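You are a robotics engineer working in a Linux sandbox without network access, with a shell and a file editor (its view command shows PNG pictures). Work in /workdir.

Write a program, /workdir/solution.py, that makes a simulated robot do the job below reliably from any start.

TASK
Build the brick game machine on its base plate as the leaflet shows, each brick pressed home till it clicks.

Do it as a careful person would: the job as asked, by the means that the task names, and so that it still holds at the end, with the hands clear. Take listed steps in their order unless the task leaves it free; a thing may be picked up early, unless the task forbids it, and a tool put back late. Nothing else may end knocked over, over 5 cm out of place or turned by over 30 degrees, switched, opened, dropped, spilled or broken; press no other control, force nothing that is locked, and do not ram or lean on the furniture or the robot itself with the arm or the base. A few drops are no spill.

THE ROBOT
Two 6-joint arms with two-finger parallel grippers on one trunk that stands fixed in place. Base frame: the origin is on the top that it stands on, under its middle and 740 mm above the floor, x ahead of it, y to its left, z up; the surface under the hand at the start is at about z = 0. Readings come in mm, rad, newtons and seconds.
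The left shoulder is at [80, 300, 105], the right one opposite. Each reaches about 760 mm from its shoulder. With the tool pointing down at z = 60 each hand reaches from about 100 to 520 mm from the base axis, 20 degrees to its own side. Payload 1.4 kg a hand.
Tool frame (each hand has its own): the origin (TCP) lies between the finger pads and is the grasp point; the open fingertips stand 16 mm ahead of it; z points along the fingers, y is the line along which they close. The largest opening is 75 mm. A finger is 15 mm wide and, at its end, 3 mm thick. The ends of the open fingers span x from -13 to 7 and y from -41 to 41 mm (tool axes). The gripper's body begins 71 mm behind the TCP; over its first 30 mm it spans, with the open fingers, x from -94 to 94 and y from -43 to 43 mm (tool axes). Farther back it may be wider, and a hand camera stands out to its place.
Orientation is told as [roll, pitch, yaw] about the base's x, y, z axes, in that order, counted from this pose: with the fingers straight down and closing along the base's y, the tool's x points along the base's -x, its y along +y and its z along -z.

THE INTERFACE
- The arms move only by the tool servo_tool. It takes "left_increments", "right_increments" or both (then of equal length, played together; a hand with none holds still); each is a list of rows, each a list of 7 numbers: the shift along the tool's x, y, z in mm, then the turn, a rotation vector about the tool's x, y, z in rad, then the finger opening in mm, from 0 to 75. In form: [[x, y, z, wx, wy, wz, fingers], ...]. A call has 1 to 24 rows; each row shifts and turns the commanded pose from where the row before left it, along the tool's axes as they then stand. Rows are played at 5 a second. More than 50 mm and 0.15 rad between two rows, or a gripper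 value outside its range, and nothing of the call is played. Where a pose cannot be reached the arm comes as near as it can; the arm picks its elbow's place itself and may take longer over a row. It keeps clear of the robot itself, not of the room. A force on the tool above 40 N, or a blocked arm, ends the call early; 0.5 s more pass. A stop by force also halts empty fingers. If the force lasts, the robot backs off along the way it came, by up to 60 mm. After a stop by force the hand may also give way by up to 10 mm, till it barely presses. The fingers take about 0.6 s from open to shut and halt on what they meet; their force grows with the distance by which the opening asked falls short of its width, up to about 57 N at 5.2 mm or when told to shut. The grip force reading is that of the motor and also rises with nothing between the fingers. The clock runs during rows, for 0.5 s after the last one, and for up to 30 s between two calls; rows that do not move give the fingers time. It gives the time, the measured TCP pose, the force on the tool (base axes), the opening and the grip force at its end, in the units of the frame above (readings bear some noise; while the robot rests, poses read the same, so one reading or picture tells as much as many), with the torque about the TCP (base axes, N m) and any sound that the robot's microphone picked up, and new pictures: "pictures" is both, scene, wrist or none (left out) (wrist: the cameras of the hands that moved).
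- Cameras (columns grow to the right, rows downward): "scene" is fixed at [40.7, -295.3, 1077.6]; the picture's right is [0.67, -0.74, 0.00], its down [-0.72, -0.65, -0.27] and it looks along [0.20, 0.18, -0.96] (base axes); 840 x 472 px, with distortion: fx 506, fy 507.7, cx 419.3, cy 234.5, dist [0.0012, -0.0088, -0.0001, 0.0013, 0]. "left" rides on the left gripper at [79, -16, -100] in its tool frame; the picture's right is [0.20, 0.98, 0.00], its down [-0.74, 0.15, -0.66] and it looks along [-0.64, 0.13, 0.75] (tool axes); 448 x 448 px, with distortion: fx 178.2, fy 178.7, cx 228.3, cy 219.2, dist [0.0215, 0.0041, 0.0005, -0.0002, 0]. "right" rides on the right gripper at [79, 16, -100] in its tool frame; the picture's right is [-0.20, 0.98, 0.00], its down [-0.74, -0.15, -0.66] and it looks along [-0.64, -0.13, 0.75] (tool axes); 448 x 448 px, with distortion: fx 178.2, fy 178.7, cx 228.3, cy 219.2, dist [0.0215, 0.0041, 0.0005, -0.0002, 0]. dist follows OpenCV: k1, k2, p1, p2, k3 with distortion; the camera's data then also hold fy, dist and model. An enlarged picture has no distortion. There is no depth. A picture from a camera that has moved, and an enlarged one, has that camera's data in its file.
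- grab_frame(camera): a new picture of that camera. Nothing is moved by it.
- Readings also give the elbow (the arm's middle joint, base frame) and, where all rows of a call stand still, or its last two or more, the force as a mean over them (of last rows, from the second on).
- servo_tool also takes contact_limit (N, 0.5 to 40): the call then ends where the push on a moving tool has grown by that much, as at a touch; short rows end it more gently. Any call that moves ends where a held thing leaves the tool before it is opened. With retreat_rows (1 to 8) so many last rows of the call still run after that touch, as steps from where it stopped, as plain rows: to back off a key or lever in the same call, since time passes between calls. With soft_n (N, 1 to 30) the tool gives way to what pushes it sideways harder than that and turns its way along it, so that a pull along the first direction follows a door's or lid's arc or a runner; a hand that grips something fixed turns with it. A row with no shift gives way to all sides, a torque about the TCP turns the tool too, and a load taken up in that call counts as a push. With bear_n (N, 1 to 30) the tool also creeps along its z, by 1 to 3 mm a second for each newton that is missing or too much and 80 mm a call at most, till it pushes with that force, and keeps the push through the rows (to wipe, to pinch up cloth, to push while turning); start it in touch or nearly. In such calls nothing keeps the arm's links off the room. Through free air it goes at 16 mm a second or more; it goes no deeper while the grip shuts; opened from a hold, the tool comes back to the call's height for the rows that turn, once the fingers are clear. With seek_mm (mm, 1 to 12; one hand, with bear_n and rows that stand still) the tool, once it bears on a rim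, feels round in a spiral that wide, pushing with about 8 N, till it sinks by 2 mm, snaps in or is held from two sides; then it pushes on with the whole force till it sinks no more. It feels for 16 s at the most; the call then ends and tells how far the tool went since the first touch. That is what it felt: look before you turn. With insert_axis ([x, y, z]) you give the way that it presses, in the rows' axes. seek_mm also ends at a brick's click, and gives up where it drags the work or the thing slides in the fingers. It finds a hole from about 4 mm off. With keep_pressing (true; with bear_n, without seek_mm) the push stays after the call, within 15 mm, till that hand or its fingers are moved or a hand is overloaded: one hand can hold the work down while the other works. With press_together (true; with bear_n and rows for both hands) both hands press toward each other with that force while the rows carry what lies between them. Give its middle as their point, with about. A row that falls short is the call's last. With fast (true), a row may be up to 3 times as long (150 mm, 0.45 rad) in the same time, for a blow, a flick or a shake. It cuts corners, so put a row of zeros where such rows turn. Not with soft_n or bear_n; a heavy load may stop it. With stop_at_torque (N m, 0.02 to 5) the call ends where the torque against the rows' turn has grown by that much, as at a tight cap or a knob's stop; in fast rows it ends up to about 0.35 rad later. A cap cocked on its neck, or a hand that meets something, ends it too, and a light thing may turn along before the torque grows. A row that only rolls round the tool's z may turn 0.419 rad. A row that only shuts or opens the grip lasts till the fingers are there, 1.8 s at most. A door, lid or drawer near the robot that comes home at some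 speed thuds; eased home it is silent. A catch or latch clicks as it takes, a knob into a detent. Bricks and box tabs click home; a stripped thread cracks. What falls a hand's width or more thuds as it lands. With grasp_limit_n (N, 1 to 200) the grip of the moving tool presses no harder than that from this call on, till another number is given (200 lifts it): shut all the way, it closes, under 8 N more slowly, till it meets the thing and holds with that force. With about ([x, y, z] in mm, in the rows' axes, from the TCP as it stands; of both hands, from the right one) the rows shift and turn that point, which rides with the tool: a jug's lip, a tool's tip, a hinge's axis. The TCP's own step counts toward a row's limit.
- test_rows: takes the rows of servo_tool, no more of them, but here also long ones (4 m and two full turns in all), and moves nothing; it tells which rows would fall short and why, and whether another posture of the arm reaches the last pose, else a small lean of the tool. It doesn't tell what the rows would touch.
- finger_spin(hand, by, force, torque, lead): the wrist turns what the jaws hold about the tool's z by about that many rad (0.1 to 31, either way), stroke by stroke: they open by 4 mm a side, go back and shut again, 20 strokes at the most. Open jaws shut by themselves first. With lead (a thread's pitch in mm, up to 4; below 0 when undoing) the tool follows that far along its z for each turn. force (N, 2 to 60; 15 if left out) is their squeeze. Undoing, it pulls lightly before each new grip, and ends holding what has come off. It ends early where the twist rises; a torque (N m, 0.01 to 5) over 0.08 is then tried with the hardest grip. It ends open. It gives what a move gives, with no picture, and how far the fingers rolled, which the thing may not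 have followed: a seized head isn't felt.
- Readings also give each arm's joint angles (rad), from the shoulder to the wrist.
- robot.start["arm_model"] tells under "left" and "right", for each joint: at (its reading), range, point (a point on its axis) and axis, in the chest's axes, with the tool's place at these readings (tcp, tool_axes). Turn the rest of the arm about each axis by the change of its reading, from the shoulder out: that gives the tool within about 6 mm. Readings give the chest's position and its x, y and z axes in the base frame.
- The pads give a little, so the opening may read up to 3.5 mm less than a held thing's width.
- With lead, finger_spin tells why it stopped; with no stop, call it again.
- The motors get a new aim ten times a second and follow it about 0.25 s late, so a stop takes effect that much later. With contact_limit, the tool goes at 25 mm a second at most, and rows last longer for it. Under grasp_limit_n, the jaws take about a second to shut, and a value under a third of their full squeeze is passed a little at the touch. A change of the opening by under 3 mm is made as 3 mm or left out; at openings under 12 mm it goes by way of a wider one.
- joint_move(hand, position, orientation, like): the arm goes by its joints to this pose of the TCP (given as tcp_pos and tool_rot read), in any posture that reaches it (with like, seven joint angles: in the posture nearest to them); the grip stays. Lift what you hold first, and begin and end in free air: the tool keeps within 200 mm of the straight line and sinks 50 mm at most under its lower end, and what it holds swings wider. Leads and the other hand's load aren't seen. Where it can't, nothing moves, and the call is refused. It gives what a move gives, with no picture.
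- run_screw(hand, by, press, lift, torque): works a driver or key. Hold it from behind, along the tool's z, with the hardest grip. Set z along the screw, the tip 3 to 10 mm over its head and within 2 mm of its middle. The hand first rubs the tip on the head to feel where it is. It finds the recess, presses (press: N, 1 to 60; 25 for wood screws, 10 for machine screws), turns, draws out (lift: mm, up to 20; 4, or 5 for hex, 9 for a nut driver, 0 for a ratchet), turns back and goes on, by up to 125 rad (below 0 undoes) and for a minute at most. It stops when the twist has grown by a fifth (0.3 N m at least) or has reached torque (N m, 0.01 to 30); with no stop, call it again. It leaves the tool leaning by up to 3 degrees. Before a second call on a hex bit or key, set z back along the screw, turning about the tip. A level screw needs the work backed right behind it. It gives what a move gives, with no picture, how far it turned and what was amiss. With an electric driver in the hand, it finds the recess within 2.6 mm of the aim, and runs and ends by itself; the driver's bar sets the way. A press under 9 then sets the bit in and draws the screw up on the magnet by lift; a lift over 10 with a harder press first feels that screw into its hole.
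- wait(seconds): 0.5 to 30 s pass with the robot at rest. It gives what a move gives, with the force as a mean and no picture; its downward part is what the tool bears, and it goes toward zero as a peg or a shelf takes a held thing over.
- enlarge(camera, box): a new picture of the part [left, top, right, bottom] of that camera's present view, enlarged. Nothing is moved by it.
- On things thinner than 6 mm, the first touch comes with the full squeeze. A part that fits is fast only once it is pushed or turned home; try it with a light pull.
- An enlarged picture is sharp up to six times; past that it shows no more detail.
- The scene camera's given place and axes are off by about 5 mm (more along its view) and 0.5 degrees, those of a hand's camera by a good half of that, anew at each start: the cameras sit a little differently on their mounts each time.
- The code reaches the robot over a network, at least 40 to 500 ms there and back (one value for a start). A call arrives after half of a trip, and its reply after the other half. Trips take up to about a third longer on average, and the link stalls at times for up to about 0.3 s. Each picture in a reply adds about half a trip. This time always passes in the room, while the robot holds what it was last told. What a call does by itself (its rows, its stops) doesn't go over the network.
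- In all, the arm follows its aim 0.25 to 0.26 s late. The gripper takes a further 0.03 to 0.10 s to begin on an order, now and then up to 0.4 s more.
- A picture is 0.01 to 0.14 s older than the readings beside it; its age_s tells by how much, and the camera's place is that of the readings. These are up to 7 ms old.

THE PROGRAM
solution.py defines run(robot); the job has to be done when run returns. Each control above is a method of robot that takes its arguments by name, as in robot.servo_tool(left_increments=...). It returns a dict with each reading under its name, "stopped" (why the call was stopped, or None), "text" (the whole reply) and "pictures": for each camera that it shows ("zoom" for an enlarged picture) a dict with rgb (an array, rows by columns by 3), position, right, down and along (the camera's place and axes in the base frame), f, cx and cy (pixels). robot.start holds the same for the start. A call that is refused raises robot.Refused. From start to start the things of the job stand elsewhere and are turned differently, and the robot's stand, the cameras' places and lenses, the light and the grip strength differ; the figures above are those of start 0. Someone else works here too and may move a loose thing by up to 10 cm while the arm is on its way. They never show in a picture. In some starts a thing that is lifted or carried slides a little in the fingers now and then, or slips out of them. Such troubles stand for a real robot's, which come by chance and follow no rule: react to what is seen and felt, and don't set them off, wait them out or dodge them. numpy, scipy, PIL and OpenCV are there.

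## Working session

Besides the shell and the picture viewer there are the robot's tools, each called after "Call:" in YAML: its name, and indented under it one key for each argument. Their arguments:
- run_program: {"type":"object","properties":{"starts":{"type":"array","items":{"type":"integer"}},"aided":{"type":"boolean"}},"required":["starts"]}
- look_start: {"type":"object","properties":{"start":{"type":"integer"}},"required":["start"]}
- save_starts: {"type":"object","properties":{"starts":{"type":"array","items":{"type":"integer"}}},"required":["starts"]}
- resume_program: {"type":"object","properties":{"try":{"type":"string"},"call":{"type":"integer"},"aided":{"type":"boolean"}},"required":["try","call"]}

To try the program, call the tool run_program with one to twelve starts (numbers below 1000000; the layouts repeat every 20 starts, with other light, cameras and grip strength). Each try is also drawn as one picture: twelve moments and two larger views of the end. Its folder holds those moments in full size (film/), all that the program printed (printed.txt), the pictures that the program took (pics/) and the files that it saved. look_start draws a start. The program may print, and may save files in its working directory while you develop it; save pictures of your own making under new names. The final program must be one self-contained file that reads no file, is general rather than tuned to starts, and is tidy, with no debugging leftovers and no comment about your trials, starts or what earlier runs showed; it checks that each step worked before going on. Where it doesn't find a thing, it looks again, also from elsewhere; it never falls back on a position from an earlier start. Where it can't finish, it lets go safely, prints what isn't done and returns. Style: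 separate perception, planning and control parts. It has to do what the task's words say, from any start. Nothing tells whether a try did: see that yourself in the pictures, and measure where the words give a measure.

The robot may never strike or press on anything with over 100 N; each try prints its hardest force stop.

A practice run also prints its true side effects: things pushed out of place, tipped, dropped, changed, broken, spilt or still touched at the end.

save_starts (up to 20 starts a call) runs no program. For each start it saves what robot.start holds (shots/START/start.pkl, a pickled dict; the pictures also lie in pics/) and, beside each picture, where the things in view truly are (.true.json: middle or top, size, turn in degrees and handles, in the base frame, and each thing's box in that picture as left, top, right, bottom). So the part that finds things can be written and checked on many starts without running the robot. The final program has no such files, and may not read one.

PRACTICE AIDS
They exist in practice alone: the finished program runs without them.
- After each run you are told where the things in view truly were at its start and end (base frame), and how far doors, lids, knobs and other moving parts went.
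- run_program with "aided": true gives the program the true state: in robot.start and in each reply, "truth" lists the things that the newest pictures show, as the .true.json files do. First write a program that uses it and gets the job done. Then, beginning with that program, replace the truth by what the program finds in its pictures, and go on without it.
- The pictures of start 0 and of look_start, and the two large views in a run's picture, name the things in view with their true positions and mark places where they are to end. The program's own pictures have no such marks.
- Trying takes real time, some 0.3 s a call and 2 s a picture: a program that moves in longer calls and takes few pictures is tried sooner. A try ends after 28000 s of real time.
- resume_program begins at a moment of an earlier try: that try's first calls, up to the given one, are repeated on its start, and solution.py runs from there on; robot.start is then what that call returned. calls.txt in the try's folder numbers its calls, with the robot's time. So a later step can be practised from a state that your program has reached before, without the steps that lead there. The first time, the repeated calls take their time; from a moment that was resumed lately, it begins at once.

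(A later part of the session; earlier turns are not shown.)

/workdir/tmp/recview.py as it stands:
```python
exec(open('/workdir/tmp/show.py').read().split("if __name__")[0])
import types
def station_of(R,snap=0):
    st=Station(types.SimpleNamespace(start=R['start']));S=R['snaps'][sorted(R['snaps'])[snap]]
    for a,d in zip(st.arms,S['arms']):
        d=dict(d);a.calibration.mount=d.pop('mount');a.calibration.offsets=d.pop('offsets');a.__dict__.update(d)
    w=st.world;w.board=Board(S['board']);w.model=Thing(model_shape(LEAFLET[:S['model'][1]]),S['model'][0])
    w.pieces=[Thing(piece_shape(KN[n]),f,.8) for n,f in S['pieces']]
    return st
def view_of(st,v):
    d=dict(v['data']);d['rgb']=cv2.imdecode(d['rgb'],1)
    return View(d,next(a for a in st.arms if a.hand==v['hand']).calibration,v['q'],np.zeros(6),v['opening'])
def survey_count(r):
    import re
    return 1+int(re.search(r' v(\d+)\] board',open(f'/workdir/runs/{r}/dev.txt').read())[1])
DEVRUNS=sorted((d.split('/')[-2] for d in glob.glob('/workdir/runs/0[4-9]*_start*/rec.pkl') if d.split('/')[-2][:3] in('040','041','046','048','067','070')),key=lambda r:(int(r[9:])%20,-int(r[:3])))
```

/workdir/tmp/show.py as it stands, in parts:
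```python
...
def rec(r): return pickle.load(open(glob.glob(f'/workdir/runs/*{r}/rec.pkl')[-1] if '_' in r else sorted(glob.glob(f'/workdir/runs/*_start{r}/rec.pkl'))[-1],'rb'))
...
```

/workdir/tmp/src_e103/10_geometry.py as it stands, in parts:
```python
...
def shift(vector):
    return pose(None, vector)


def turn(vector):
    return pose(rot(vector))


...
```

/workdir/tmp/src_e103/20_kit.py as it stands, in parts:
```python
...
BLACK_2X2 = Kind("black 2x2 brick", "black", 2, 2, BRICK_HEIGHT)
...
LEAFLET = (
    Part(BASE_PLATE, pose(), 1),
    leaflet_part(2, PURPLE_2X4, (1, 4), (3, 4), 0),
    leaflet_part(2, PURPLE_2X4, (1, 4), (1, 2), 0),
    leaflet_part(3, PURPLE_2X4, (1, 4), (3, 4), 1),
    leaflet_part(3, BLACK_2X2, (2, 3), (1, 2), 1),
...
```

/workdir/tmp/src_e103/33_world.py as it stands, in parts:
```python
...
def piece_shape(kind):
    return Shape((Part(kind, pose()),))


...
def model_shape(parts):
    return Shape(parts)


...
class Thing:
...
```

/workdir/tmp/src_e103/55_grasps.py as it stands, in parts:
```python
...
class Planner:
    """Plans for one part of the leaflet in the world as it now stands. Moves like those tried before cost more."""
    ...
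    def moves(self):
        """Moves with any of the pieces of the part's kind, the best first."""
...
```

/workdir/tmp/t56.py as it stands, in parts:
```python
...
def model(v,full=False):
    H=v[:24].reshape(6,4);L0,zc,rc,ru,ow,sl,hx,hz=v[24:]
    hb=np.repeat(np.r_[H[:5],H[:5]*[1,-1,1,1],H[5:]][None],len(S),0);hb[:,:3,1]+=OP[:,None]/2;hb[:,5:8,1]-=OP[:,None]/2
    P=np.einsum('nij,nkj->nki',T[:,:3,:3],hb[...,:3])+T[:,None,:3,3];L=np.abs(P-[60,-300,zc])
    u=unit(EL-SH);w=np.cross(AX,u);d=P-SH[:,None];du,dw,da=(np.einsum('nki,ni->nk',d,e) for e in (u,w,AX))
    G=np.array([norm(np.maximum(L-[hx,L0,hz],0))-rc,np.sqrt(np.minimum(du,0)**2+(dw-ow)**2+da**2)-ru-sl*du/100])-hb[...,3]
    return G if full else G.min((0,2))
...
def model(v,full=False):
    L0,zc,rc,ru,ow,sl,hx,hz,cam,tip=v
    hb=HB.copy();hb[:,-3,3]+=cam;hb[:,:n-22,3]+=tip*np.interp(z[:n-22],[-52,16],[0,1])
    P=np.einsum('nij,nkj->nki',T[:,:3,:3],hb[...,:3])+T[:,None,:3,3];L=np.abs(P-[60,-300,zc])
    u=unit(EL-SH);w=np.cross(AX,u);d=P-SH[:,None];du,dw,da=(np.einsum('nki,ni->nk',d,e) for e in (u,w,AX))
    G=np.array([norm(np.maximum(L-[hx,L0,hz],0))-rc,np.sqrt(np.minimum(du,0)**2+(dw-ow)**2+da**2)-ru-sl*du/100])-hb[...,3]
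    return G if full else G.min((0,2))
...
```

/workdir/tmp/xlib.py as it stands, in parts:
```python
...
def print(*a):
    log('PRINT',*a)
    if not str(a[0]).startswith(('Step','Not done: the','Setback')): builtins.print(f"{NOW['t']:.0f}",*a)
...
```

View /workdir/tmp/a.png

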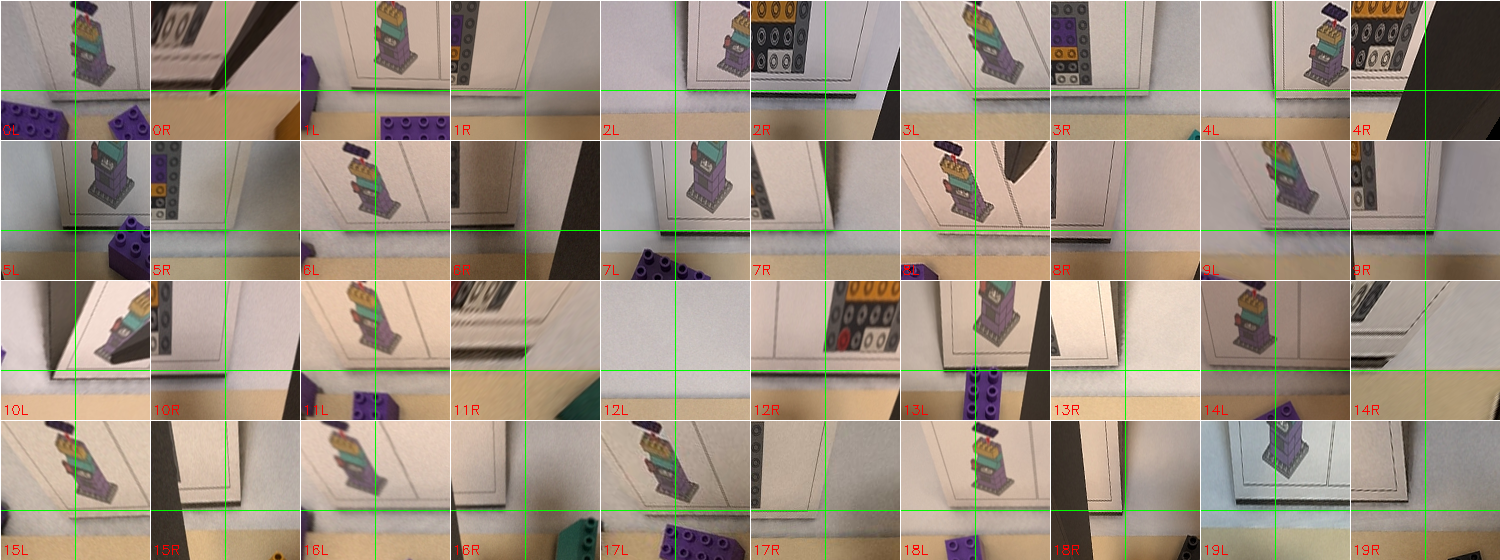

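```bash
cd /workdir && for L in $(seq 0 19); do echo -n "$L: "; for d in runs/04[0168]_start* runs/067_start* runs/070_start*; do n=${d##*start}; [ $((n%20)) = $L ] && echo -n "$n$(grep -o 'board \[[^]]*\]' $d/dev.txt | tail -1 | sed -e 's/board //' -e 's/  */ /g') "; done; echo; done; sed -n '/^class Planner/,$p' src/55_grasps.py; sed -n '1,112p' src/55_grasps.py; cat > tmp/t114.py <<'EOF'
exec(open('/workdir/tmp/recview.py').read())
R=rec('070_start1305');st=station_of(R);w=st.world
w.model=Thing(model_shape(LEAFLET[:4]),w.model.frame)
w.pieces=[p for p in w.pieces if p.kind is not BLACK_2X2]+[Thing(piece_shape(BLACK_2X2),shift([566,351,0])@turn(Z*np.radians(87)),.8)]
for m in itertools.islice(Planner(st.arms,w,LEAFLET[4]).moves(),5):print(m.cost,m.arm.hand,m.grasp.facing,m.grasp.pitch,m.spot is not None)
EOF
python3 tmp/t114.py
```

```text
0: 400[ 366. -213.] 600[ 369. -213.] 700[ 369. -213.] 1100[ 369. -213.] 1200[ 369. -213.] 
1: 501[ 378. -222.] 701[ 375. -222.] 1301[ 375. -219.] 
2: 502[ 381. -114.] 702[ 378. -114.] 1102[ 378. -114.] 1202[ 378. -114.] 
3: 503[384. -3.] 603[384. -6.] 1303[384. -6.] 
4: 504[ 393. -204.] 604[ 393. -204.] 704[ 393. -204.] 1304[ 396. -204.] 
5: 405[336. 84.] 605[339. 84.] 1305[336. 84.] 
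6: 406[ 315. -129.] 506[ 315. -129.] 706[ 315. -129.] 1306[ 315. -129.] 
7: 407[366. 102.] 607[366. 102.] 1307[366. 99.] 
8: 508[ 372. -120.] 708[ 372. -120.] 1308[ 372. -120.] 
9: 409[372. -66.] 509[372. -66.] 709[372. -66.] 1309[372. -66.] 
10: 410[ 372. -126.] 610[ 372. -129.] 710[ 372. -129.] 1310[ 372. -126.] 
11: 511[ 363. -123.] 711[ 363. -123.] 1111[ 363. -123.] 1211[ 363. -123.] 
12: 412[ 378. -105.] 512[ 378. -105.] 712[ 375. -105.] 1312[ 375. -105.] 
13: 413[372. 27.] 613[372. 27.] 1213[372. 24.] 
14: 414[ 375. -222.] 514[ 375. -225.] 714[ 375. -222.] 1214[ 375. -222.] 
15: 415[372. 3.] 615[372. 6.] 1115[372. 3.] 1215[372. 3.] 
16: 516[330. -69.] 616[330. -69.] 1216[330. -66.] 
17: 417[ 375. -210.] 617[ 372. -210.] 1317[ 375. -213.] 
18: 418[321. -27.] 618[321. -27.] 1318[321. -27.] 
19: 519[372. -18.] 619[372. -15.] 719[372. -18.] 1119[372. -18.] 
class Planner:
    """Plans for one part of the leaflet in the world as it now stands. Moves like those tried before cost more."""

    def __init__(self, arms, world, part, tried=()):
        self.arms, self.world, self.part, self.kind, self.tried = arms, world, part, part.kind, tried
        self.exact = {arm: Space(arm, arms, world, world.things) for arm in arms}
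        self.open_side = away_from_neighbours(part, world.model.shape.parts)
        self.edges = upright_edges(world.model.shape.parts, part.frame[2, 3])
        self.building_cost = functools.cache(self._building_cost)

    def seat(self, arm, grasp, held=None):
        """Cost and pose of the best of the equal ways to seat a piece. One that is held already gets more leeway."""
        lenient, tool_in_piece = (1, inverse(held.frame)) if held else (0, grasp.tool)
        slack = LEAST_SLACK - 0.03 * lenient
        space, load, force = self.exact[arm], engaged_studs(self.part).mean(0), rising_forces(self.part)[-1]
        best = np.inf, None
        for target in equal_poses(self.kind, self.part.frame):
            tool, to_tool = self.world.model.frame @ target @ tool_in_piece, inverse(target @ tool_in_piece)
            point, edges = apply(to_tool @ self.part.frame, load), apply(to_tool, self.edges)
            off_load = abs((apply(tool, point) - apply(tool, (TIP - 4) * Z)) @ np.cross(Z, tool[:3, 1]))
            q = space.posture(tool, slack)
            if off_load > 6.5 or q is None or space.posture(shift(30 * Z) @ tool, slack) is None:
                continue
            # The pads give, so the shut fingers would come down on a neighbour that is flush with the gripped faces.
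            edge_gap = finger_edge_gap(edges[np.abs(np.abs(edges[:, 1]) - grasp.width / 2) < 2]) + 1.5 * lenient
            aim, gap = pressing_aim(arm.chain, q, point, HARDEST_PRESS), space.clearance(q, grasp.release)
            if arm.chain.slack(aim) > slack - 0.04 and gap > -0.9 * lenient and edge_gap > 0.8:
                strain = (norm(arm.chain.jacobian(q, point)[2, 3:]) / 60) ** 2 + off_load / 4 + 0.15 / arm.chain.slack(q)
                to_eye = to_tool[:3, :3].T @ unit(arm.calibration.mount[:3, 3] - point)
                poor_view = 30 * max(0, 0.55 - to_eye[2]) + 5 * max(0, -to_eye @ self.open_side)
                cramped = 2 / (1 + gap) + 4 / (1 + edge_gap) + space.balking(q, point, force, grasp.width) / 2
                best = min(best, (strain + poor_view + cramped, target), key=lambda option: option[0])
        return best

    def _building_cost(self, arm, grasp):
        return self.seat(arm, grasp)[0] + 3 * grasp.on_studs + (grasp.width > 40)

    def _handicap(self, arm, grasp, frame):
        likeness = [(0.4 + 0.6 * np.exp(-(wrap(move.grasp.pitch - grasp.pitch) / 0.3) ** 2))
                    * (1 if norm(move.piece.frame[:3, 3] - frame[:3, 3]) < 30 else 0.6)
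                    for move in self.tried if move.arm is arm and move.grasp.facing == grasp.facing]
        return sum(likeness) ** 2

    def _hold_cost(self, space, frame, grasp):
        tool, opening = frame @ grasp.tool, grasp.opening
        lean, roll = 1 + tool[2, 2], abs(tool[2, 1])
        if lean > 0.5 or roll > (0.2 if self.kind.form == "round" else 0.47):
            return np.inf
        if grasp.on_studs and (frame[2, 2] < 0.995 or not space.arm.chain.swings_steeply(frame[:3, 3])):
            return np.inf
        q, above = space.posture(tool), space.posture(shift(STANDOFF * Z) @ tool)
        if q is None or above is None or space.room_clearance(q, opening) < -3:
            return np.inf
        gap = space.room_clearance(space.arm.calibration.solve(shift(3 * Z) @ tool), opening)
        own_gap = min(space.own_clearance(q, opening), space.own_clearance(above, opening))
        if gap < 0.5 or own_gap < -5 or space.room_clearance(above, opening) < 3:
            return np.inf
        awkward = 4 * lean + roll * (30 if self.kind.height == PLATE_HEIGHT else 8) + 8 * norm(grasp.skew)
        cramped = 6 / (1 + gap) + max(0, 25 - own_gap) / 2.5 + 0.1 / space.arm.chain.slack(q)
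        return awkward + cramped + self._handicap(space.arm, grasp, frame)

    def _holds(self, spaces, frame, grasps):
        """The cost of each arm and grasp that can take a piece lying at this pose."""
        costs = {(space.arm, grasp): self._hold_cost(space, frame, grasp) for space in spaces for grasp in grasps}
        return {hold: cost for hold, cost in costs.items() if cost < np.inf}

    def _direct(self, spaces, piece):
        holds = self._holds(spaces, piece.frame, building_grasps(self.part))
        return [Move(cost + self.building_cost(*hold), piece, *hold) for hold, cost in holds.items()]

    def _by_way_of_table(self, spaces, piece):
        """The first moves of series that set the piece down once, twice or three times before it is built in."""
        def first_moves(holds, goals):
            for (arm, grasp), cost in holds.items():
                options = [(to_go + there_cost + 20 * wrap(grasp.pitch - other.pitch) ** 2, spot)
                           for to_go, spot, there in goals for (other_arm, other), there_cost in there.items()
                           if arm is other_arm and grasp.facing == other.facing and abs(wrap(grasp.pitch - other.pitch)) < 0.36]
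                to_go, spot = min(options, key=lambda option: option[0], default=(np.inf, None))
                yield Move(cost + SET_DOWN_COST + to_go, piece, arm, grasp, spot)

        places, grasps = free_places(self.arms, self.world, piece), moving_grasps(self.kind)
        start = self._holds(spaces, piece.frame, grasps + skewed(grasps, piece))
        goals = [(least_cost(self._direct(spaces, Thing(piece.shape, spot))), spot)
                 for spot in spots_at(places, piece.shape.rests[:1])]
        goals = [(cost, spot, self._holds(spaces, spot, grasps)) for cost, spot in goals if cost < np.inf]
        yield list(first_moves(start, goals))
        if start:
            stops = [(spot, self._holds(spaces, spot, grasps)) for spot in spots_at(places, piece.shape.all_rests)]
            for _ in range(2):
                goals = [(least_cost(first_moves(holds, goals)), spot, holds) for spot, holds in stops]
                yield list(first_moves(start, goals))

    def moves(self):
        """Moves with any of the pieces of the part's kind, the best first."""
        spaces = {piece: [Space(arm, self.arms, self.world, [t for t in self.world.things if t is not piece], 2.0)
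                          for arm in self.arms] for piece in self.world.pieces if piece.kind is self.kind}
        direct = {piece: self._direct(spaces[piece], piece) for piece in spaces}
        yield from cheapest_first(move for moves in direct.values() for move in moves if move.cost <= EASY_COST)
        for piece in sorted(direct, key=lambda piece: least_cost(direct[piece])):
            others = [move for move in direct[piece] if move.cost > EASY_COST]
            for detours in self._by_way_of_table(spaces[piece], piece):
                yield from cheapest_first(others + detours)
                others = []


def best_heading(arms, world):
    """The base plate's pose, of its four equal ones, in which the parts are easiest to seat."""
    def effort(frame):
        total = 0
        for count, part in enumerate(LEAFLET[1:], 1):
            planner = Planner(arms, World(world.board, Thing(model_shape(LEAFLET[:count]), frame)), part)
            grasps = [grasp for grasp in building_grasps(part) if grasp.facing < 4 and -0.7 < grasp.pitch < 0.2]
            costs = [min(planner.building_cost(arm, grasp) for grasp in grasps) for arm in arms]
            total += min(*costs, 100) + 0.3 * min(max(costs), 10)
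        return total - 8 * frame[0, 1]

    return min(equal_poses(BASE_PLATE, world.model.frame), key=effort)


# =============================================================================
# Planning: grasps, and the way of each piece from the table to its place
# =============================================================================

STANDOFF = 42.0
SET_DOWN_COST = 6.0
EASY_COST = 13.0
FINGER_CONE = np.concatenate([height * (0.3 * ring(8) + Z) for height in (0, 15, 30, 45)])


@dataclass(eq=False)
class Grasp:
    tool: np.ndarray  # in the piece's frame
    width: float
    facing: int       # the side of the piece that the camera is on
    pitch: float      # lean of the tool about the line along which the fingers close
    on_studs: bool = False
    skew: tuple = (0, 0, 0)  # the turn that the closing fingers will give the piece

    @property
    def across(self):
        """The piece's axis between the faces that are gripped."""
        return rot(self.skew).T @ self.tool[:3, 1]

    @property
    def opening(self):
        """For the approach. A grasp of the studs begins with the fingertips on the piece's top."""
        return self.width + 4 if self.on_studs else min(FULL_OPENING, self.width + 14 + 22 * norm(self.skew))

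    @property
    def release(self):
        return self.width + (2.5 if self.on_studs else 6)


def facings(kind):
    """Index, yaw and gripped width for each side that a piece can be taken from."""
    count = 16 if kind.form == "round" else 4
    for index in range(count):
        if index % 2 or kind.form != "slope":
            yield index, 2 * np.pi * index / count, 2 * kind.half[1 - index % 2]


def tip_corners(tool):
    return apply(tool, [(x, 0, TIP) for x in (FINGER_SECTIONS[0][1], 6.5)])


def engaged_studs(part):
    """The studs that the part is pressed onto, in its own frame."""
    studs = apply(inverse(part.frame), np.concatenate([apply(other.frame, other.kind.studs) for other in LEAFLET]))
    return studs[(np.abs(studs) < [*part.kind.half, 1]).all(1)]


@functools.cache
def building_grasps(part):
    """Grasps from above whose pads lie about over the middle of the studs that take the part."""
    kind, middle = part.kind, engaged_studs(part).mean(0)
    lopsided = norm(middle) > 1
    loads = [0.6 * middle, -0.6 * middle] if lopsided else [middle]
    depths = (2, 1.5) if kind.height == PLATE_HEIGHT else (4, 11) if lopsided else (5, 8.5)
    grasps = []
    for (facing, yaw, width), pitch, load in itertools.product(facings(kind), np.arange(-0.75, 0.5, 0.15), loads):
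        holds = [(width, *depths, False)]
        if len(kind.studs) == 2 and facing % 2 and abs(pitch) < 0.35:
            holds.append((PITCH + 2 * STUD_RADIUS, 1.5, kind.height + 0.6, True))
        for gripped, pad, lowest, on_studs in holds:
            tool = tool_pose(load, yaw, pitch)
            tool = tool @ shift([-0.5, -load @ tool[:3, 1], pad - TIP])
            tool[2, 3] += lowest - tip_corners(tool)[:, 2].min()
            grasps.append(Grasp(tool, gripped, facing, pitch, on_studs))
    return grasps


@functools.cache
def moving_grasps(kind):
    """Grasps from all around, with the fingertips short of the faces that the piece may lie on."""
    thin, is_round = kind.height == PLATE_HEIGHT, kind.form == "round"
    margins, past_middle = [1.5 if thin or is_round else 4, 0, 1 if thin else 6], 6 if is_round else 4
    grasps = []
    for (facing, yaw, width), pitch in itertools.product(facings(kind), np.radians(np.arange(-180, 180, 10))):
        tool = tool_pose(ORIGIN, 0, pitch) @ shift([-0.5, 0, past_middle - TIP])
        ahead = np.sign(tool[:3, 2]) * (np.abs(tool[:3, 2]) > 0.3)
        excess = (tip_corners(tool) * ahead).max(0) + margins - [kind.half[facing % 2], 0, kind.height / 2]
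        tool = shift(kind.centre) @ turn(Z * yaw) @ shift(-ahead * np.maximum(excess, 0)) @ tool
        grasps.append(Grasp(tool, width, facing, pitch))
    return grasps


def skewed(grasps, piece):
    """For a piece in a tight place: the narrow grasps, turned a little about the vertical."""
    middle = shift(piece.kind.centre)
    return [replace(grasp, tool=middle @ turn(skew) @ inverse(middle) @ grasp.tool, skew=skew)
            for grasp in grasps if grasp.width < 40 for skew in np.outer([-0.35, -0.18, 0.18, 0.35], piece.frame[2, :3])]


def away_from_neighbours(part, others):
    """The level way, in the model's axes, that leads from the part away from those beside it."""
    def blocked(way):
        points = apply(part.frame, part.kind.studs * (X + Y) + PLATE_HEIGHT / 4 * Z) + way * PITCH * 0.6
        return any((other.kind.solid.distance(apply(inverse(other.frame), points)) < 0).any() for other in others)

    return sum((-way for way in (X, Y, -X, -Y) if blocked(way)), ORIGIN)


def upright_edges(parts, level):
    """Points along the parts' upright edges, as far as these stand above a level."""
    corners = np.concatenate([apply(part.frame, part.kind.solid.corners) for part in parts])
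    points = (corners[:, None] - np.outer(np.arange(0, BRICK_HEIGHT, 2), Z)).reshape(-1, 3)
    return points[points[:, 2] > level + 1]
```

```bash
cd /workdir && ls src && wc -l src/*.py && cmp solution.py tmp/final_071.py && cat src/33_world.py && cat src/50_space.py && cat tmp/t114.py
```

```text
00_head.py
10_geometry.py
15_arm_model.py
20_kit.py
30_edges.py
33_world.py
35_find.py
36_calibrate.py
37_track.py
50_space.py
55_grasps.py
60_arm.py
65_station.py
70_handling.py
75_seating.py
80_job.py
    18 src/00_head.py
   102 src/10_geometry.py
   126 src/15_arm_model.py
    99 src/20_kit.py
   303 src/30_edges.py
   174 src/33_world.py
   185 src/35_find.py
    68 src/36_calibrate.py
   118 src/37_track.py
   262 src/50_space.py
   322 src/55_grasps.py
   253 src/60_arm.py
   210 src/65_station.py
   121 src/70_handling.py
   259 src/75_seating.py
   181 src/80_job.py
  2801 total


# =============================================================================
# What is known of the table
# =============================================================================

def block(frame, low, high):
    """A box as its middle's pose and its half sizes."""
    low, high = np.array(low, float), np.array(high, float)
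    return frame @ shift((low + high) / 2), (high - low) / 2


def solids(blocks):
    return [Solid(box(-half, half)).moved(frame) for frame, half in blocks]


@dataclass
class Rest:
    """A way to lie on a level top."""
    frame: np.ndarray  # with the thing's centre at the origin
    height: float      # of the centre
    headings: list     # turns about the vertical in which it looks different
    rarity: float


class Shape:
    """Joined parts: a single piece, or the model as far as it is built."""

    def __init__(self, parts):
        self.parts, self.kind = parts, parts[0].kind
        self.outline = Outline.of_parts(parts)
        # Only the stud's flanks tell one end of a lying round brick from the other.
        self.search_outline = Outline.of_parts(parts, flanks=True) if self.kind is RED_ROUND else self.outline
        self.extremes = np.concatenate([apply(part.frame, part.kind.extremes) for part in parts])
        self.extremes = self.extremes[ConvexHull(self.extremes).vertices]
        self.centre = (self.extremes.min(0) + self.extremes.max(0)) / 2
        self.screens = [Solid(part.kind.extremes).moved(part.frame) for part in parts[-8:]]
        self.blocks, self.lumps = [], []
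        stud = np.r_[ring(10) * STUD_RADIUS, ring(10) * STUD_RADIUS + STUD_HEIGHT * Z]
        for part in parts:
            corners, studs, radius = part.kind.solid.corners, part.kind.studs, STUD_RADIUS * (X + Y)
            self.blocks += [block(part.frame, corners.min(0), corners.max(0)),
                            block(part.frame, studs.min(0) - radius, studs.max(0) + radius + STUD_HEIGHT * Z)]
            self.lumps += [apply(part.frame, lump) for lump in (corners, *(studs[:, None] + stud))]
        self.rests = [self._rest(ORIGIN, self.kind.symmetry if len(parts) == 1 else 1, 0)]
        if self.kind is not BASE_PLATE:
            self.rests.append(self._rest(np.pi * X, self.kind.symmetry, 0.23 if self.kind is RED_ROUND else 0.12))
        self.all_rests = list(self.rests)
        if self.kind.height == BRICK_HEIGHT:
            sides = [self._rest(np.pi / 2 * side, 1, 0.04) for side in (X, Y, -X, -Y, 1.5 * X)]
            self.rests += sides[:{1: 5, 2: 2}.get(self.kind.symmetry, 1)]
            self.all_rests += sides[:4]

    def plus(self, part):
        return model_shape(tuple(each for each in LEAFLET if each in self.parts or each is part))

    def minus(self, parts):
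        return model_shape(tuple(each for each in self.parts if each not in parts))

    def uncovered(self):
        """The parts on the base plate of which a stud shows."""
        return [part for part in self.parts[1:]
                if norm(apply(part.frame, part.kind.studs)[:, None] - self.outline.studs).min() < 1]

    def _rest(self, tipping, symmetry, rarity):
        frame = turn(tipping) @ shift(-self.centre)
        headings = np.linspace(0, 2 * np.pi / symmetry, {1: 28, 2: 14, 4: 12}.get(symmetry, 1), endpoint=False)
        return Rest(frame, -apply(frame, self.extremes)[:, 2].min(), headings, rarity)


@functools.cache
def piece_shape(kind):
    return Shape((Part(kind, pose()),))


def lookalikes(kind):
    """The shapes of all pieces that have this kind's colour."""
    return [piece_shape(other) for other in KIT if other.colour == kind.colour]


@functools.cache
def model_shape(parts):
    return Shape(parts)


@dataclass(eq=False)
class Thing:
    shape: Shape
    frame: np.ndarray
    score: float = 0.0

    @property
    def kind(self):
        return self.shape.kind

    @property
    def centre(self):
        return apply(self.frame, self.shape.centre)

    @property
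    def extremes(self):
        return apply(self.frame, self.shape.extremes)

    @property
    def footprint(self):
        return cv2.convexHull(np.float32(self.extremes[:, :2]))

    @property
    def blocks(self):
        return [(self.frame @ frame, half) for frame, half in self.shape.blocks]

    def coincides(self, other, reach):
        """Whether the two are likely one and the same, or cannot both be there."""
        overlap, _ = cv2.intersectConvexConvex(self.footprint, other.footprint)
        if overlap > 0.4 * min(cv2.contourArea(self.footprint), cv2.contourArea(other.footprint)):
            return True
        return self.kind.look == other.kind.look and norm((self.centre - other.centre)[:2]) < reach


@dataclass
class Board:
    """The board that the work lies on. Its frame lies in the middle of its foot."""
    frame: np.ndarray

    def depths(self, points):
        """How far within its near, right, far and left edge the points lie."""
        local = apply(inverse(self.frame), points)[..., :2]
        return np.concatenate([BOARD_HALF + local, BOARD_HALF - local], -1)

    def inside(self, points):
        return self.depths(points).min(-1)

    def extent(self, side):
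        """How far the board reaches to one side of the robot."""
        return side * self.frame[1, 3] + BOARD_HALF[1]

    def height(self, points):
        return BOARD_HEIGHT * (self.inside(points) > 0)

    def before_leaflet(self, point):
        """Below 0 for a point where the leaflet stands."""
        _, right, far, left = self.depths(point)
        return max(far + 25, 70 - min(right, left))

    def supports(self, point):
        """Height and lean of what may bear a piece near this point: board, table or the board's edge."""
        depths = self.depths(point)
        options = [(BOARD_HEIGHT, ORIGIN)] * int(depths.min() > -15) + [(0.0, ORIGIN)] * int(depths.min() < 10)
        for depth, axis in zip(depths, (-Y, X, Y, -X)):
            if depth < 15 and depths.min() > -45:
                options += [(0.6 * BOARD_HEIGHT, axis * angle) for angle in (0.2, 0.38)]
        return options


@dataclass
class World:
    board: Board = None
    model: Thing = None
    pieces: list = field(default_factory=list)

    @property
    def things(self):
        return self.pieces + [self.model] * (self.model is not None)

    def renew(self, pieces):
        """Newly seen pieces take the place of those known there."""
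        self.pieces = [old for old in self.pieces if not any(new.coincides(old, 35) for new in pieces)] + pieces

    def settle(self):
        """Raises pieces that seem sunk into table or board, as a picture shows distance poorly."""
        for piece in self.pieces:
            points = piece.extremes
            depth = (BOARD_HEIGHT * (self.board.inside(points) > 6) - points[:, 2]).max()
            piece.frame = shift(max(depth, 0) * Z) @ piece.frame


# =============================================================================
# Planning: free space, routes and viewpoints
# =============================================================================

PARKED = np.array([0, -0.55, 1.55, 1.4, np.pi / 2, 0])
DRAWN_BACK = np.array([-0.25, 1.6, 1.4, np.pi / 2])
HIGHEST_PIECE = 40.0
LEAST_WIDTH = 430.0
LEAST_SLACK = 0.07
HARDEST_PRESS = 34.0
NO_LOAD = np.zeros((0, 3))
SURVEY_BOXES = [(left, 0, left + 216, 216) for left in (0, 116, 232)]


def pressing_aim(chain, q, point, force):
    """The joint aims that make a point of the tool press straight down."""
    return q - chain.jacobian(q, point)[2] * force / JOINT_STIFFNESS


def table_cells(side, near, far):
    """Places in front of the robot that lie between near and far to one side."""
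    cells = np.array([(x, side * y, 10.0) for x in range(50, 560, 20) for y in np.arange(near, far, 20)]).reshape(-1, 3)
    feet = (cells[:, 0] < 125) & (np.abs(np.abs(cells[:, 1]) - 300) < 115)
    return cells[~feet & (norm(cells) > 85)]


@functools.cache
def hand_balls(opening, side):
    """Balls (x, y, z, radius) in the tool frame that cover fingers, gripper, camera and wrist."""
    levels, backs, thicknesses = np.array(FINGER_SECTIONS)[::-1].T
    balls = []
    for z in (16, 13, 9, 4, -2, -9, -18, -29, -42, -52):
        back, thickness = np.interp(z, levels, backs), np.interp(z, levels, thicknesses)
        balls += [(x, way * (opening / 2 + y), z, (TIP - z) / 20)
                  for x in np.linspace(back, 6.5, 3 if z > 0 else 6) for y in (0, thickness) for way in (-1, 1)]
    balls += [(x, y, z, 12) for x in (-86, -58, -30, -2) for y in (-36, -12, 12, 36) for z in (-70, -95)]
    balls += [(-44, 0, z, radius) for z, radius in ((-125, 36), (-166, 46), (-205, 46))]
    balls += [(85, -16 * side, -107, 19), (55, -12 * side, -120, 12), (25, -8 * side, -130, 14)]
    return np.array(balls, float)


def finger_edge_gap(points):
    """How far the nearest of some points of the tool frame lies outside of the fingers' outline, seen from the side."""
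    levels, backs, _ = np.array(FINGER_SECTIONS)[::-1].T
    x, _, z = points.T
    return np.max([x - 7.5, np.minimum(np.interp(z, levels, backs), -7.5) - x, z - TIP], 0).min(initial=np.inf)


def link_balls(chain, q):
    """Balls that cover elbow and forearm; the forearm's tube starts beside the elbow's axis."""
    (_, shoulder, elbow, wrist, *_), axes, _ = chain.skeleton(q)
    corner = wrist - rot(-axes[1] * chain.crook) @ (wrist - elbow) * np.cos(chain.crook)
    return np.c_[[(shoulder + 2 * elbow) / 3, elbow, *np.linspace(corner, wrist, 5)], [42, 55, 48, 38, 38, 38, 50]]


def link_block(start, end, across, radius):
    along = unit(end - start)
    return block(pose(np.c_[np.cross(across, along), across, along], start),
                 [-radius, -radius, 0], [radius, radius, norm(end - start)])


def arm_blocks(chain, q):
    """Upper arm, forearm and hand."""
    points, axes, tool = chain.skeleton(q)
    return [link_block(points[1], points[2], axes[1], 40), link_block(points[2], points[3], axes[1], 40),
            block(tool, [-100, -70, -260], [105, 70, 20])]


def stand_blocks(arms):
    """The camera pole and the arms' feet, amply."""
    blocks = [block(pose(), [-52, -52, 0], [52, 52, 45]), block(pose(), [-150, -40, 0], [35, 40, 900])]
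    for arm in arms:
        foot = shift(arm.chain.base * (X + Y))
        blocks += [block(foot, [-38, -102, 0], [38, 102, 10]), block(foot, [-38, -38, 0], [38, 38, 60]),
                   block(foot, [-52, -52, 60], [56, 52, 140])]
    return blocks


def stand_gaps(chain, points):
    """How far the points lie outside of the margin that the robot keeps from its feet, shoulders and pole."""
    def beyond(*excesses):
        return np.sqrt(sum(np.maximum(excess, 0) ** 2 for excess in excesses))

    x, y, z = points.T
    ahead, aside = np.abs(x - chain.base[0]), np.abs(np.abs(y) - abs(chain.base[1]))
    return np.min([beyond(ahead - 37, aside - 101, z - 10) - 7, beyond(ahead - 5, aside - 77, np.abs(z - 43)) - 35,
                   beyond(np.hypot(x, y) - 40, z - 30) - 17, beyond(x + 0.1 * z, np.abs(y)) - 30,
                   beyond(x, np.abs(y) - 200, z - 90) - 20], 0)


def upper_arm_gaps(shoulder, elbow, points):
    along = np.clip((points - shoulder) @ (elbow - shoulder) / norm(elbow - shoulder) ** 2, 0, 1)
    return norm(points - shoulder - np.outer(along, elbow - shoulder)) - np.interp(along, [0, 0.5], [37, 24])


def room_blocks(world):
    """Table, board, and bounds that keep the hands off the leaflet and the walls."""
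    far, board = 2000, world.board
    if board is None:
        blocks = [block(pose(), [-far] * 3, [far, far, HIGHEST_PIECE])]
        foot, half_width, right, left = shift(480 * X), far, LEAST_WIDTH, LEAST_WIDTH
    else:
        blocks = [block(pose(), [-far] * 3, [far, far, 0]), block(board.frame, [*-BOARD_HALF, -far], [*BOARD_HALF, BOARD_HEIGHT])]
        foot, half_width = board.frame @ shift((BOARD_HALF[0] + 30) * X), 235
        right, left = (max(board.extent(side) + 140, LEAST_WIDTH) for side in (-1, 1))
    leaflet = block(foot @ turn(0.25 * Y), [0, -half_width, 0], [far, half_width, far])
    return blocks + [leaflet, block(foot, [130, -far, 0], [far] * 3),
                     block(pose(), [-far, left, 0], [far] * 3), block(pose(), [-far] * 3, [far, -right, far])]


class Blocks:
    """Boxes, stacked for quick measuring."""

    def __init__(self, blocks):
        frames = np.array([frame for frame, _ in blocks])
        self.axes, self.halves = frames[:, :3, :3], np.array([half for _, half in blocks])[:, None]
        self.middles = frames[:, None, :3, 3] @ self.axes

    def distances(self, points):
        beyond = np.abs(points @ self.axes - self.middles) - self.halves
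        outside = np.maximum(beyond, 0)
        deepest = np.maximum(np.maximum(beyond[..., 0], beyond[..., 1]), beyond[..., 2])
        return (np.sqrt(np.einsum("bni,bni->bn", outside, outside)) + np.minimum(deepest, 0)).min(0)

    def clearance(self, frame, balls):
        return (self.distances(apply(frame, balls[:, :3])) - balls[:, 3]).min()


class Space:
    """The room that one arm has among the given things, which are widened by a margin."""

    def __init__(self, arm, arms, world, things, margin=0.0):
        self.arm = arm
        blocks = room_blocks(world) + [each for thing in things for each in thing.blocks]
        blocks = [(frame, half + margin * (1 - np.abs(frame[2, :3]))) for frame, half in blocks]
        self.room = Blocks(blocks)
        self.other_arm = Blocks([each for other in arms if other is not arm for each in arm_blocks(other.chain, PARKED)])

    def posture(self, tool, slack=LEAST_SLACK):
        q = self.arm.calibration.solve(tool)
        return q if self.arm.chain.slack(q) >= slack else None

    def clearance(self, q, opening, load=NO_LOAD):
        return min(self.room_clearance(q, opening, load), self.own_clearance(q, opening))

    def room_clearance(self, q, opening, load=NO_LOAD):
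        """The least gap between the surroundings and the arm with the points of its load."""
        balls = np.r_[hand_balls(round(opening), self.arm.side), np.c_[load, np.zeros(len(load))]]
        return min(self.room.clearance(self.arm.calibration.tool(q), balls),
                   self.room.clearance(pose(), link_balls(self.arm.chain, q)))

    def own_clearance(self, q, opening):
        """Roughly how much hand and forearm have to spare before the robot stops them short of itself."""
        chain, hand = self.arm.chain, hand_balls(round(opening), self.arm.side)
        (_, shoulder, elbow, *_), _, tool = chain.skeleton(q)
        points, radii = np.split(np.r_[np.c_[apply(tool, hand[:, :3]), hand[:, 3]], link_balls(chain, q)[2:]], [3], 1)
        gaps = np.minimum(stand_gaps(chain, points), self.other_arm.distances(points)) - radii[:, 0]
        return min(gaps.min(), (upper_arm_gaps(shoulder, elbow, points[:len(hand)]) - hand[:, 3]).min())

    def balking(self, q, point, force, opening):
        """How far the aim for a push, which lies deep below the tool, reaches into what the robot may refuse."""
        return max(0, 10 - self.own_clearance(pressing_aim(self.arm.chain, q, point, force), opening))

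    def route(self, start, goal, opening, load=NO_LOAD):
        """Postures that lead from start to goal, over things or drawn back where need be."""
        def detours(q):
            lifted = [q + lift * np.array([0, -1, 0.3, 0, 0, 0]) for lift in (0.12, 0.3)]
            drawn_back = np.r_[q[0], DRAWN_BACK, q[5]]
            return [[], lifted[:1], lifted[1:], [drawn_back], [lifted[0], drawn_back]]

        def travel(path):
            return np.r_[0, np.cumsum(norm(np.diff(path, axis=0) * [350, 350, 300, 220, 170, 100]))]

        def shortfall(path):
            marks = travel(path)
            for gone in np.arange(8, marks[-1], 16):
                q = np.array([np.interp(gone, marks, column) for column in path.T])
                wanted = min(22, first + 0.15 * gone, last + 0.15 * (marks[-1] - gone)) - 2
                yield wanted - self.clearance(q, opening, load)

        first, last = (self.clearance(q, opening, load) for q in (start, goal))
        paths = [np.array([start, *out, *back[::-1], goal]) for out in detours(start) for back in detours(goal)]
        for path in sorted(paths, key=lambda path: travel(path)[-1]):
            if all(missing <= 0 for missing in shortfall(path)):
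                return list(path[1:])
        return list(min(paths, key=lambda path: sum(max(missing, 0) for missing in shortfall(path)))[1:])

    def viewpoints(self, centre, distance, asides=(0, 0.55, -0.55)):
        """Postures that show a point in the free half of the hand's picture, the steepest view first."""
        mount = self.arm.calibration.mount
        bearing = np.arctan2(*(centre - self.arm.chain.base)[1::-1])
        tools = [tool_pose(ORIGIN, bearing, lean, sway) @ turn(Z * roll) for lean in np.arange(-1.0, 0.45, 0.2)
                 for sway in np.arange(-0.6, 0.65, 0.2) for roll in np.arange(-2.4, 2.5, 0.6)]
        for aside in asides:
            sight = mount[:3, :3] @ unit(np.array([aside, -0.52, 1]))
            for tool in sorted(tools, key=lambda tool: tool[2, :3] @ sight):
                tool[:3, 3] = centre - tool[:3, :3] @ (mount[:3, 3] + distance * sight)
                q = self.posture(tool) if tool[2, :3] @ sight < -0.5 else None
                if q is not None and q[1] > -0.7 and q[2] < 2.5 and self.clearance(q, FULL_OPENING) > 20:
                    yield q

    def cover(self, cells, variant=0):
        """Few postures, each with a box of the hand's picture, that together show the cells from above."""
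        arm, lens, random = self.arm, Picture(self.arm.lens, pose()), np.random.default_rng(variant)
        room = Solid(box([-58, -58, 0], [58, 58, 140])).moved(shift(arm.chain.base * (X + Y)))
        fingers = [solid.moved(inverse(arm.calibration.mount)) for solid in finger_solids(FULL_OPENING, 2)]
        shots = []
        for q in random.uniform([-1.3, -0.7, 1.0, 1.2, 0.8, -1.9], [1.7, 0.4, 2.1, 1.45, 2.35, 1.9], (1800, 6)):
            if arm.chain.forward(q)[2, 3] < 110 or self.clearance(q, FULL_OPENING) < 20:
                continue
            camera = arm.calibration.tool(q) @ arm.calibration.mount
            seen, eye = apply(inverse(camera), cells), camera[:3, 3]
            good = (norm(seen) < 450) & (eye[2] > 0.72 * norm(seen)) & ~room.blocks(cells, eye, 0)
            for finger in fingers:
                good &= ~finger.blocks(seen, ORIGIN, 12)
            pixels, margin = lens.project(seen), 36 * lens.f / np.maximum(seen[:, 2:], 1)
            shots += [(q, area, good & ((pixels - margin > area[:2]) & (pixels + margin < area[2:])).all(1))
                      for area in SURVEY_BOXES]
        shown, chosen = np.array([shot[2] for shot in shots]), []
        while shown.sum(1).max() > 1:
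            best = shown.sum(1).argmax()
            chosen.append(shots[best][:2])
            shown = shown[:, ~shown[best]]
        return sorted(chosen, key=lambda shot: (shot[0][5] > 0, shot[0][0] * np.sign(shot[0][5])))

    def diverse_viewpoints(self, centre, count, distances):
        """Views of a point from postures that differ as much as they can, the steepest view first."""
        options = []
        for distance in distances:
            if len(options) < 5 * count:
                options += itertools.islice(self.viewpoints(centre, distance, (-0.2, 0.2)), 50 * count)
        options, chosen = np.array(options), options[:1]
        while len(chosen) < min(count, len(options)):
            chosen.append(options[norm((options[:, None] - chosen) * [2, 2, 2, 2, 2, 1]).min(1).argmax()])
        return chosen

    def release_pose(self, held, opening, spots):
        """The tool's pose that lays the held piece on the first spot it can, tipped as little as need be."""
        for spot, tip in itertools.product(spots, sorted(np.arange(-0.4, 0.41, 0.1), key=abs)):
            tool = spot @ inverse(held.frame) @ shift(held.centre) @ turn(tip * Y) @ shift(-held.centre)
            tool[2, 3] += apply(spot, held.shape.extremes)[:, 2].min() - apply(tool, held.extremes)[:, 2].min()
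            q = self.posture(tool, 0.05)
            if q is not None and self.posture(shift(30 * Z) @ tool, 0.05) is not None and self.clearance(q, opening) > -2:
                return tool
        return None

    def fingertip_pose(self, point, along, force):
        """Cost and pose of the tool to press down on a point of a row of studs with the shut fingers."""
        options = []
        for yaw, pitch, roll in itertools.product(np.arange(4) * np.pi / 2, np.arange(-0.8, 0.65, 0.2), (0, -0.4, 0.4)):
            tool = tool_pose(ORIGIN, along + yaw, pitch, roll)
            tip = np.array([np.clip(-30 * pitch, FINGER_SECTIONS[0][1], 6.5), 0, TIP])
            tool[:3, 3] = point - apply(tool, tip)
            q, above = self.posture(tool), self.posture(shift(20 * Z) @ tool)
            if q is None or above is None or self.arm.chain.slack(pressing_aim(self.arm.chain, q, tip, HARDEST_PRESS)) < 0.03:
                continue
            if self.clearance(self.arm.calibration.solve(shift(4 * Z) @ tool), 0) > 2:
                strain = norm(self.arm.chain.jacobian(q, tip)[2, 3:]) + 60 * (yaw % np.pi > 1) + 50 * abs(pitch)
                options.append((strain + 10 * self.balking(q, tip, force, 0), tool))
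        return min(options, key=lambda option: option[0], default=(np.inf, None))
exec(open('/workdir/tmp/recview.py').read())
R=rec('070_start1305');st=station_of(R);w=st.world
w.model=Thing(model_shape(LEAFLET[:4]),w.model.frame)
w.pieces=[p for p in w.pieces if p.kind is not BLACK_2X2]+[Thing(piece_shape(BLACK_2X2),shift([566,351,0])@turn(Z*np.radians(87)),.8)]
for m in itertools.islice(Planner(st.arms,w,LEAFLET[4]).moves(),5):print(m.cost,m.arm.hand,m.grasp.facing,m.grasp.pitch,m.spot is not None)
```

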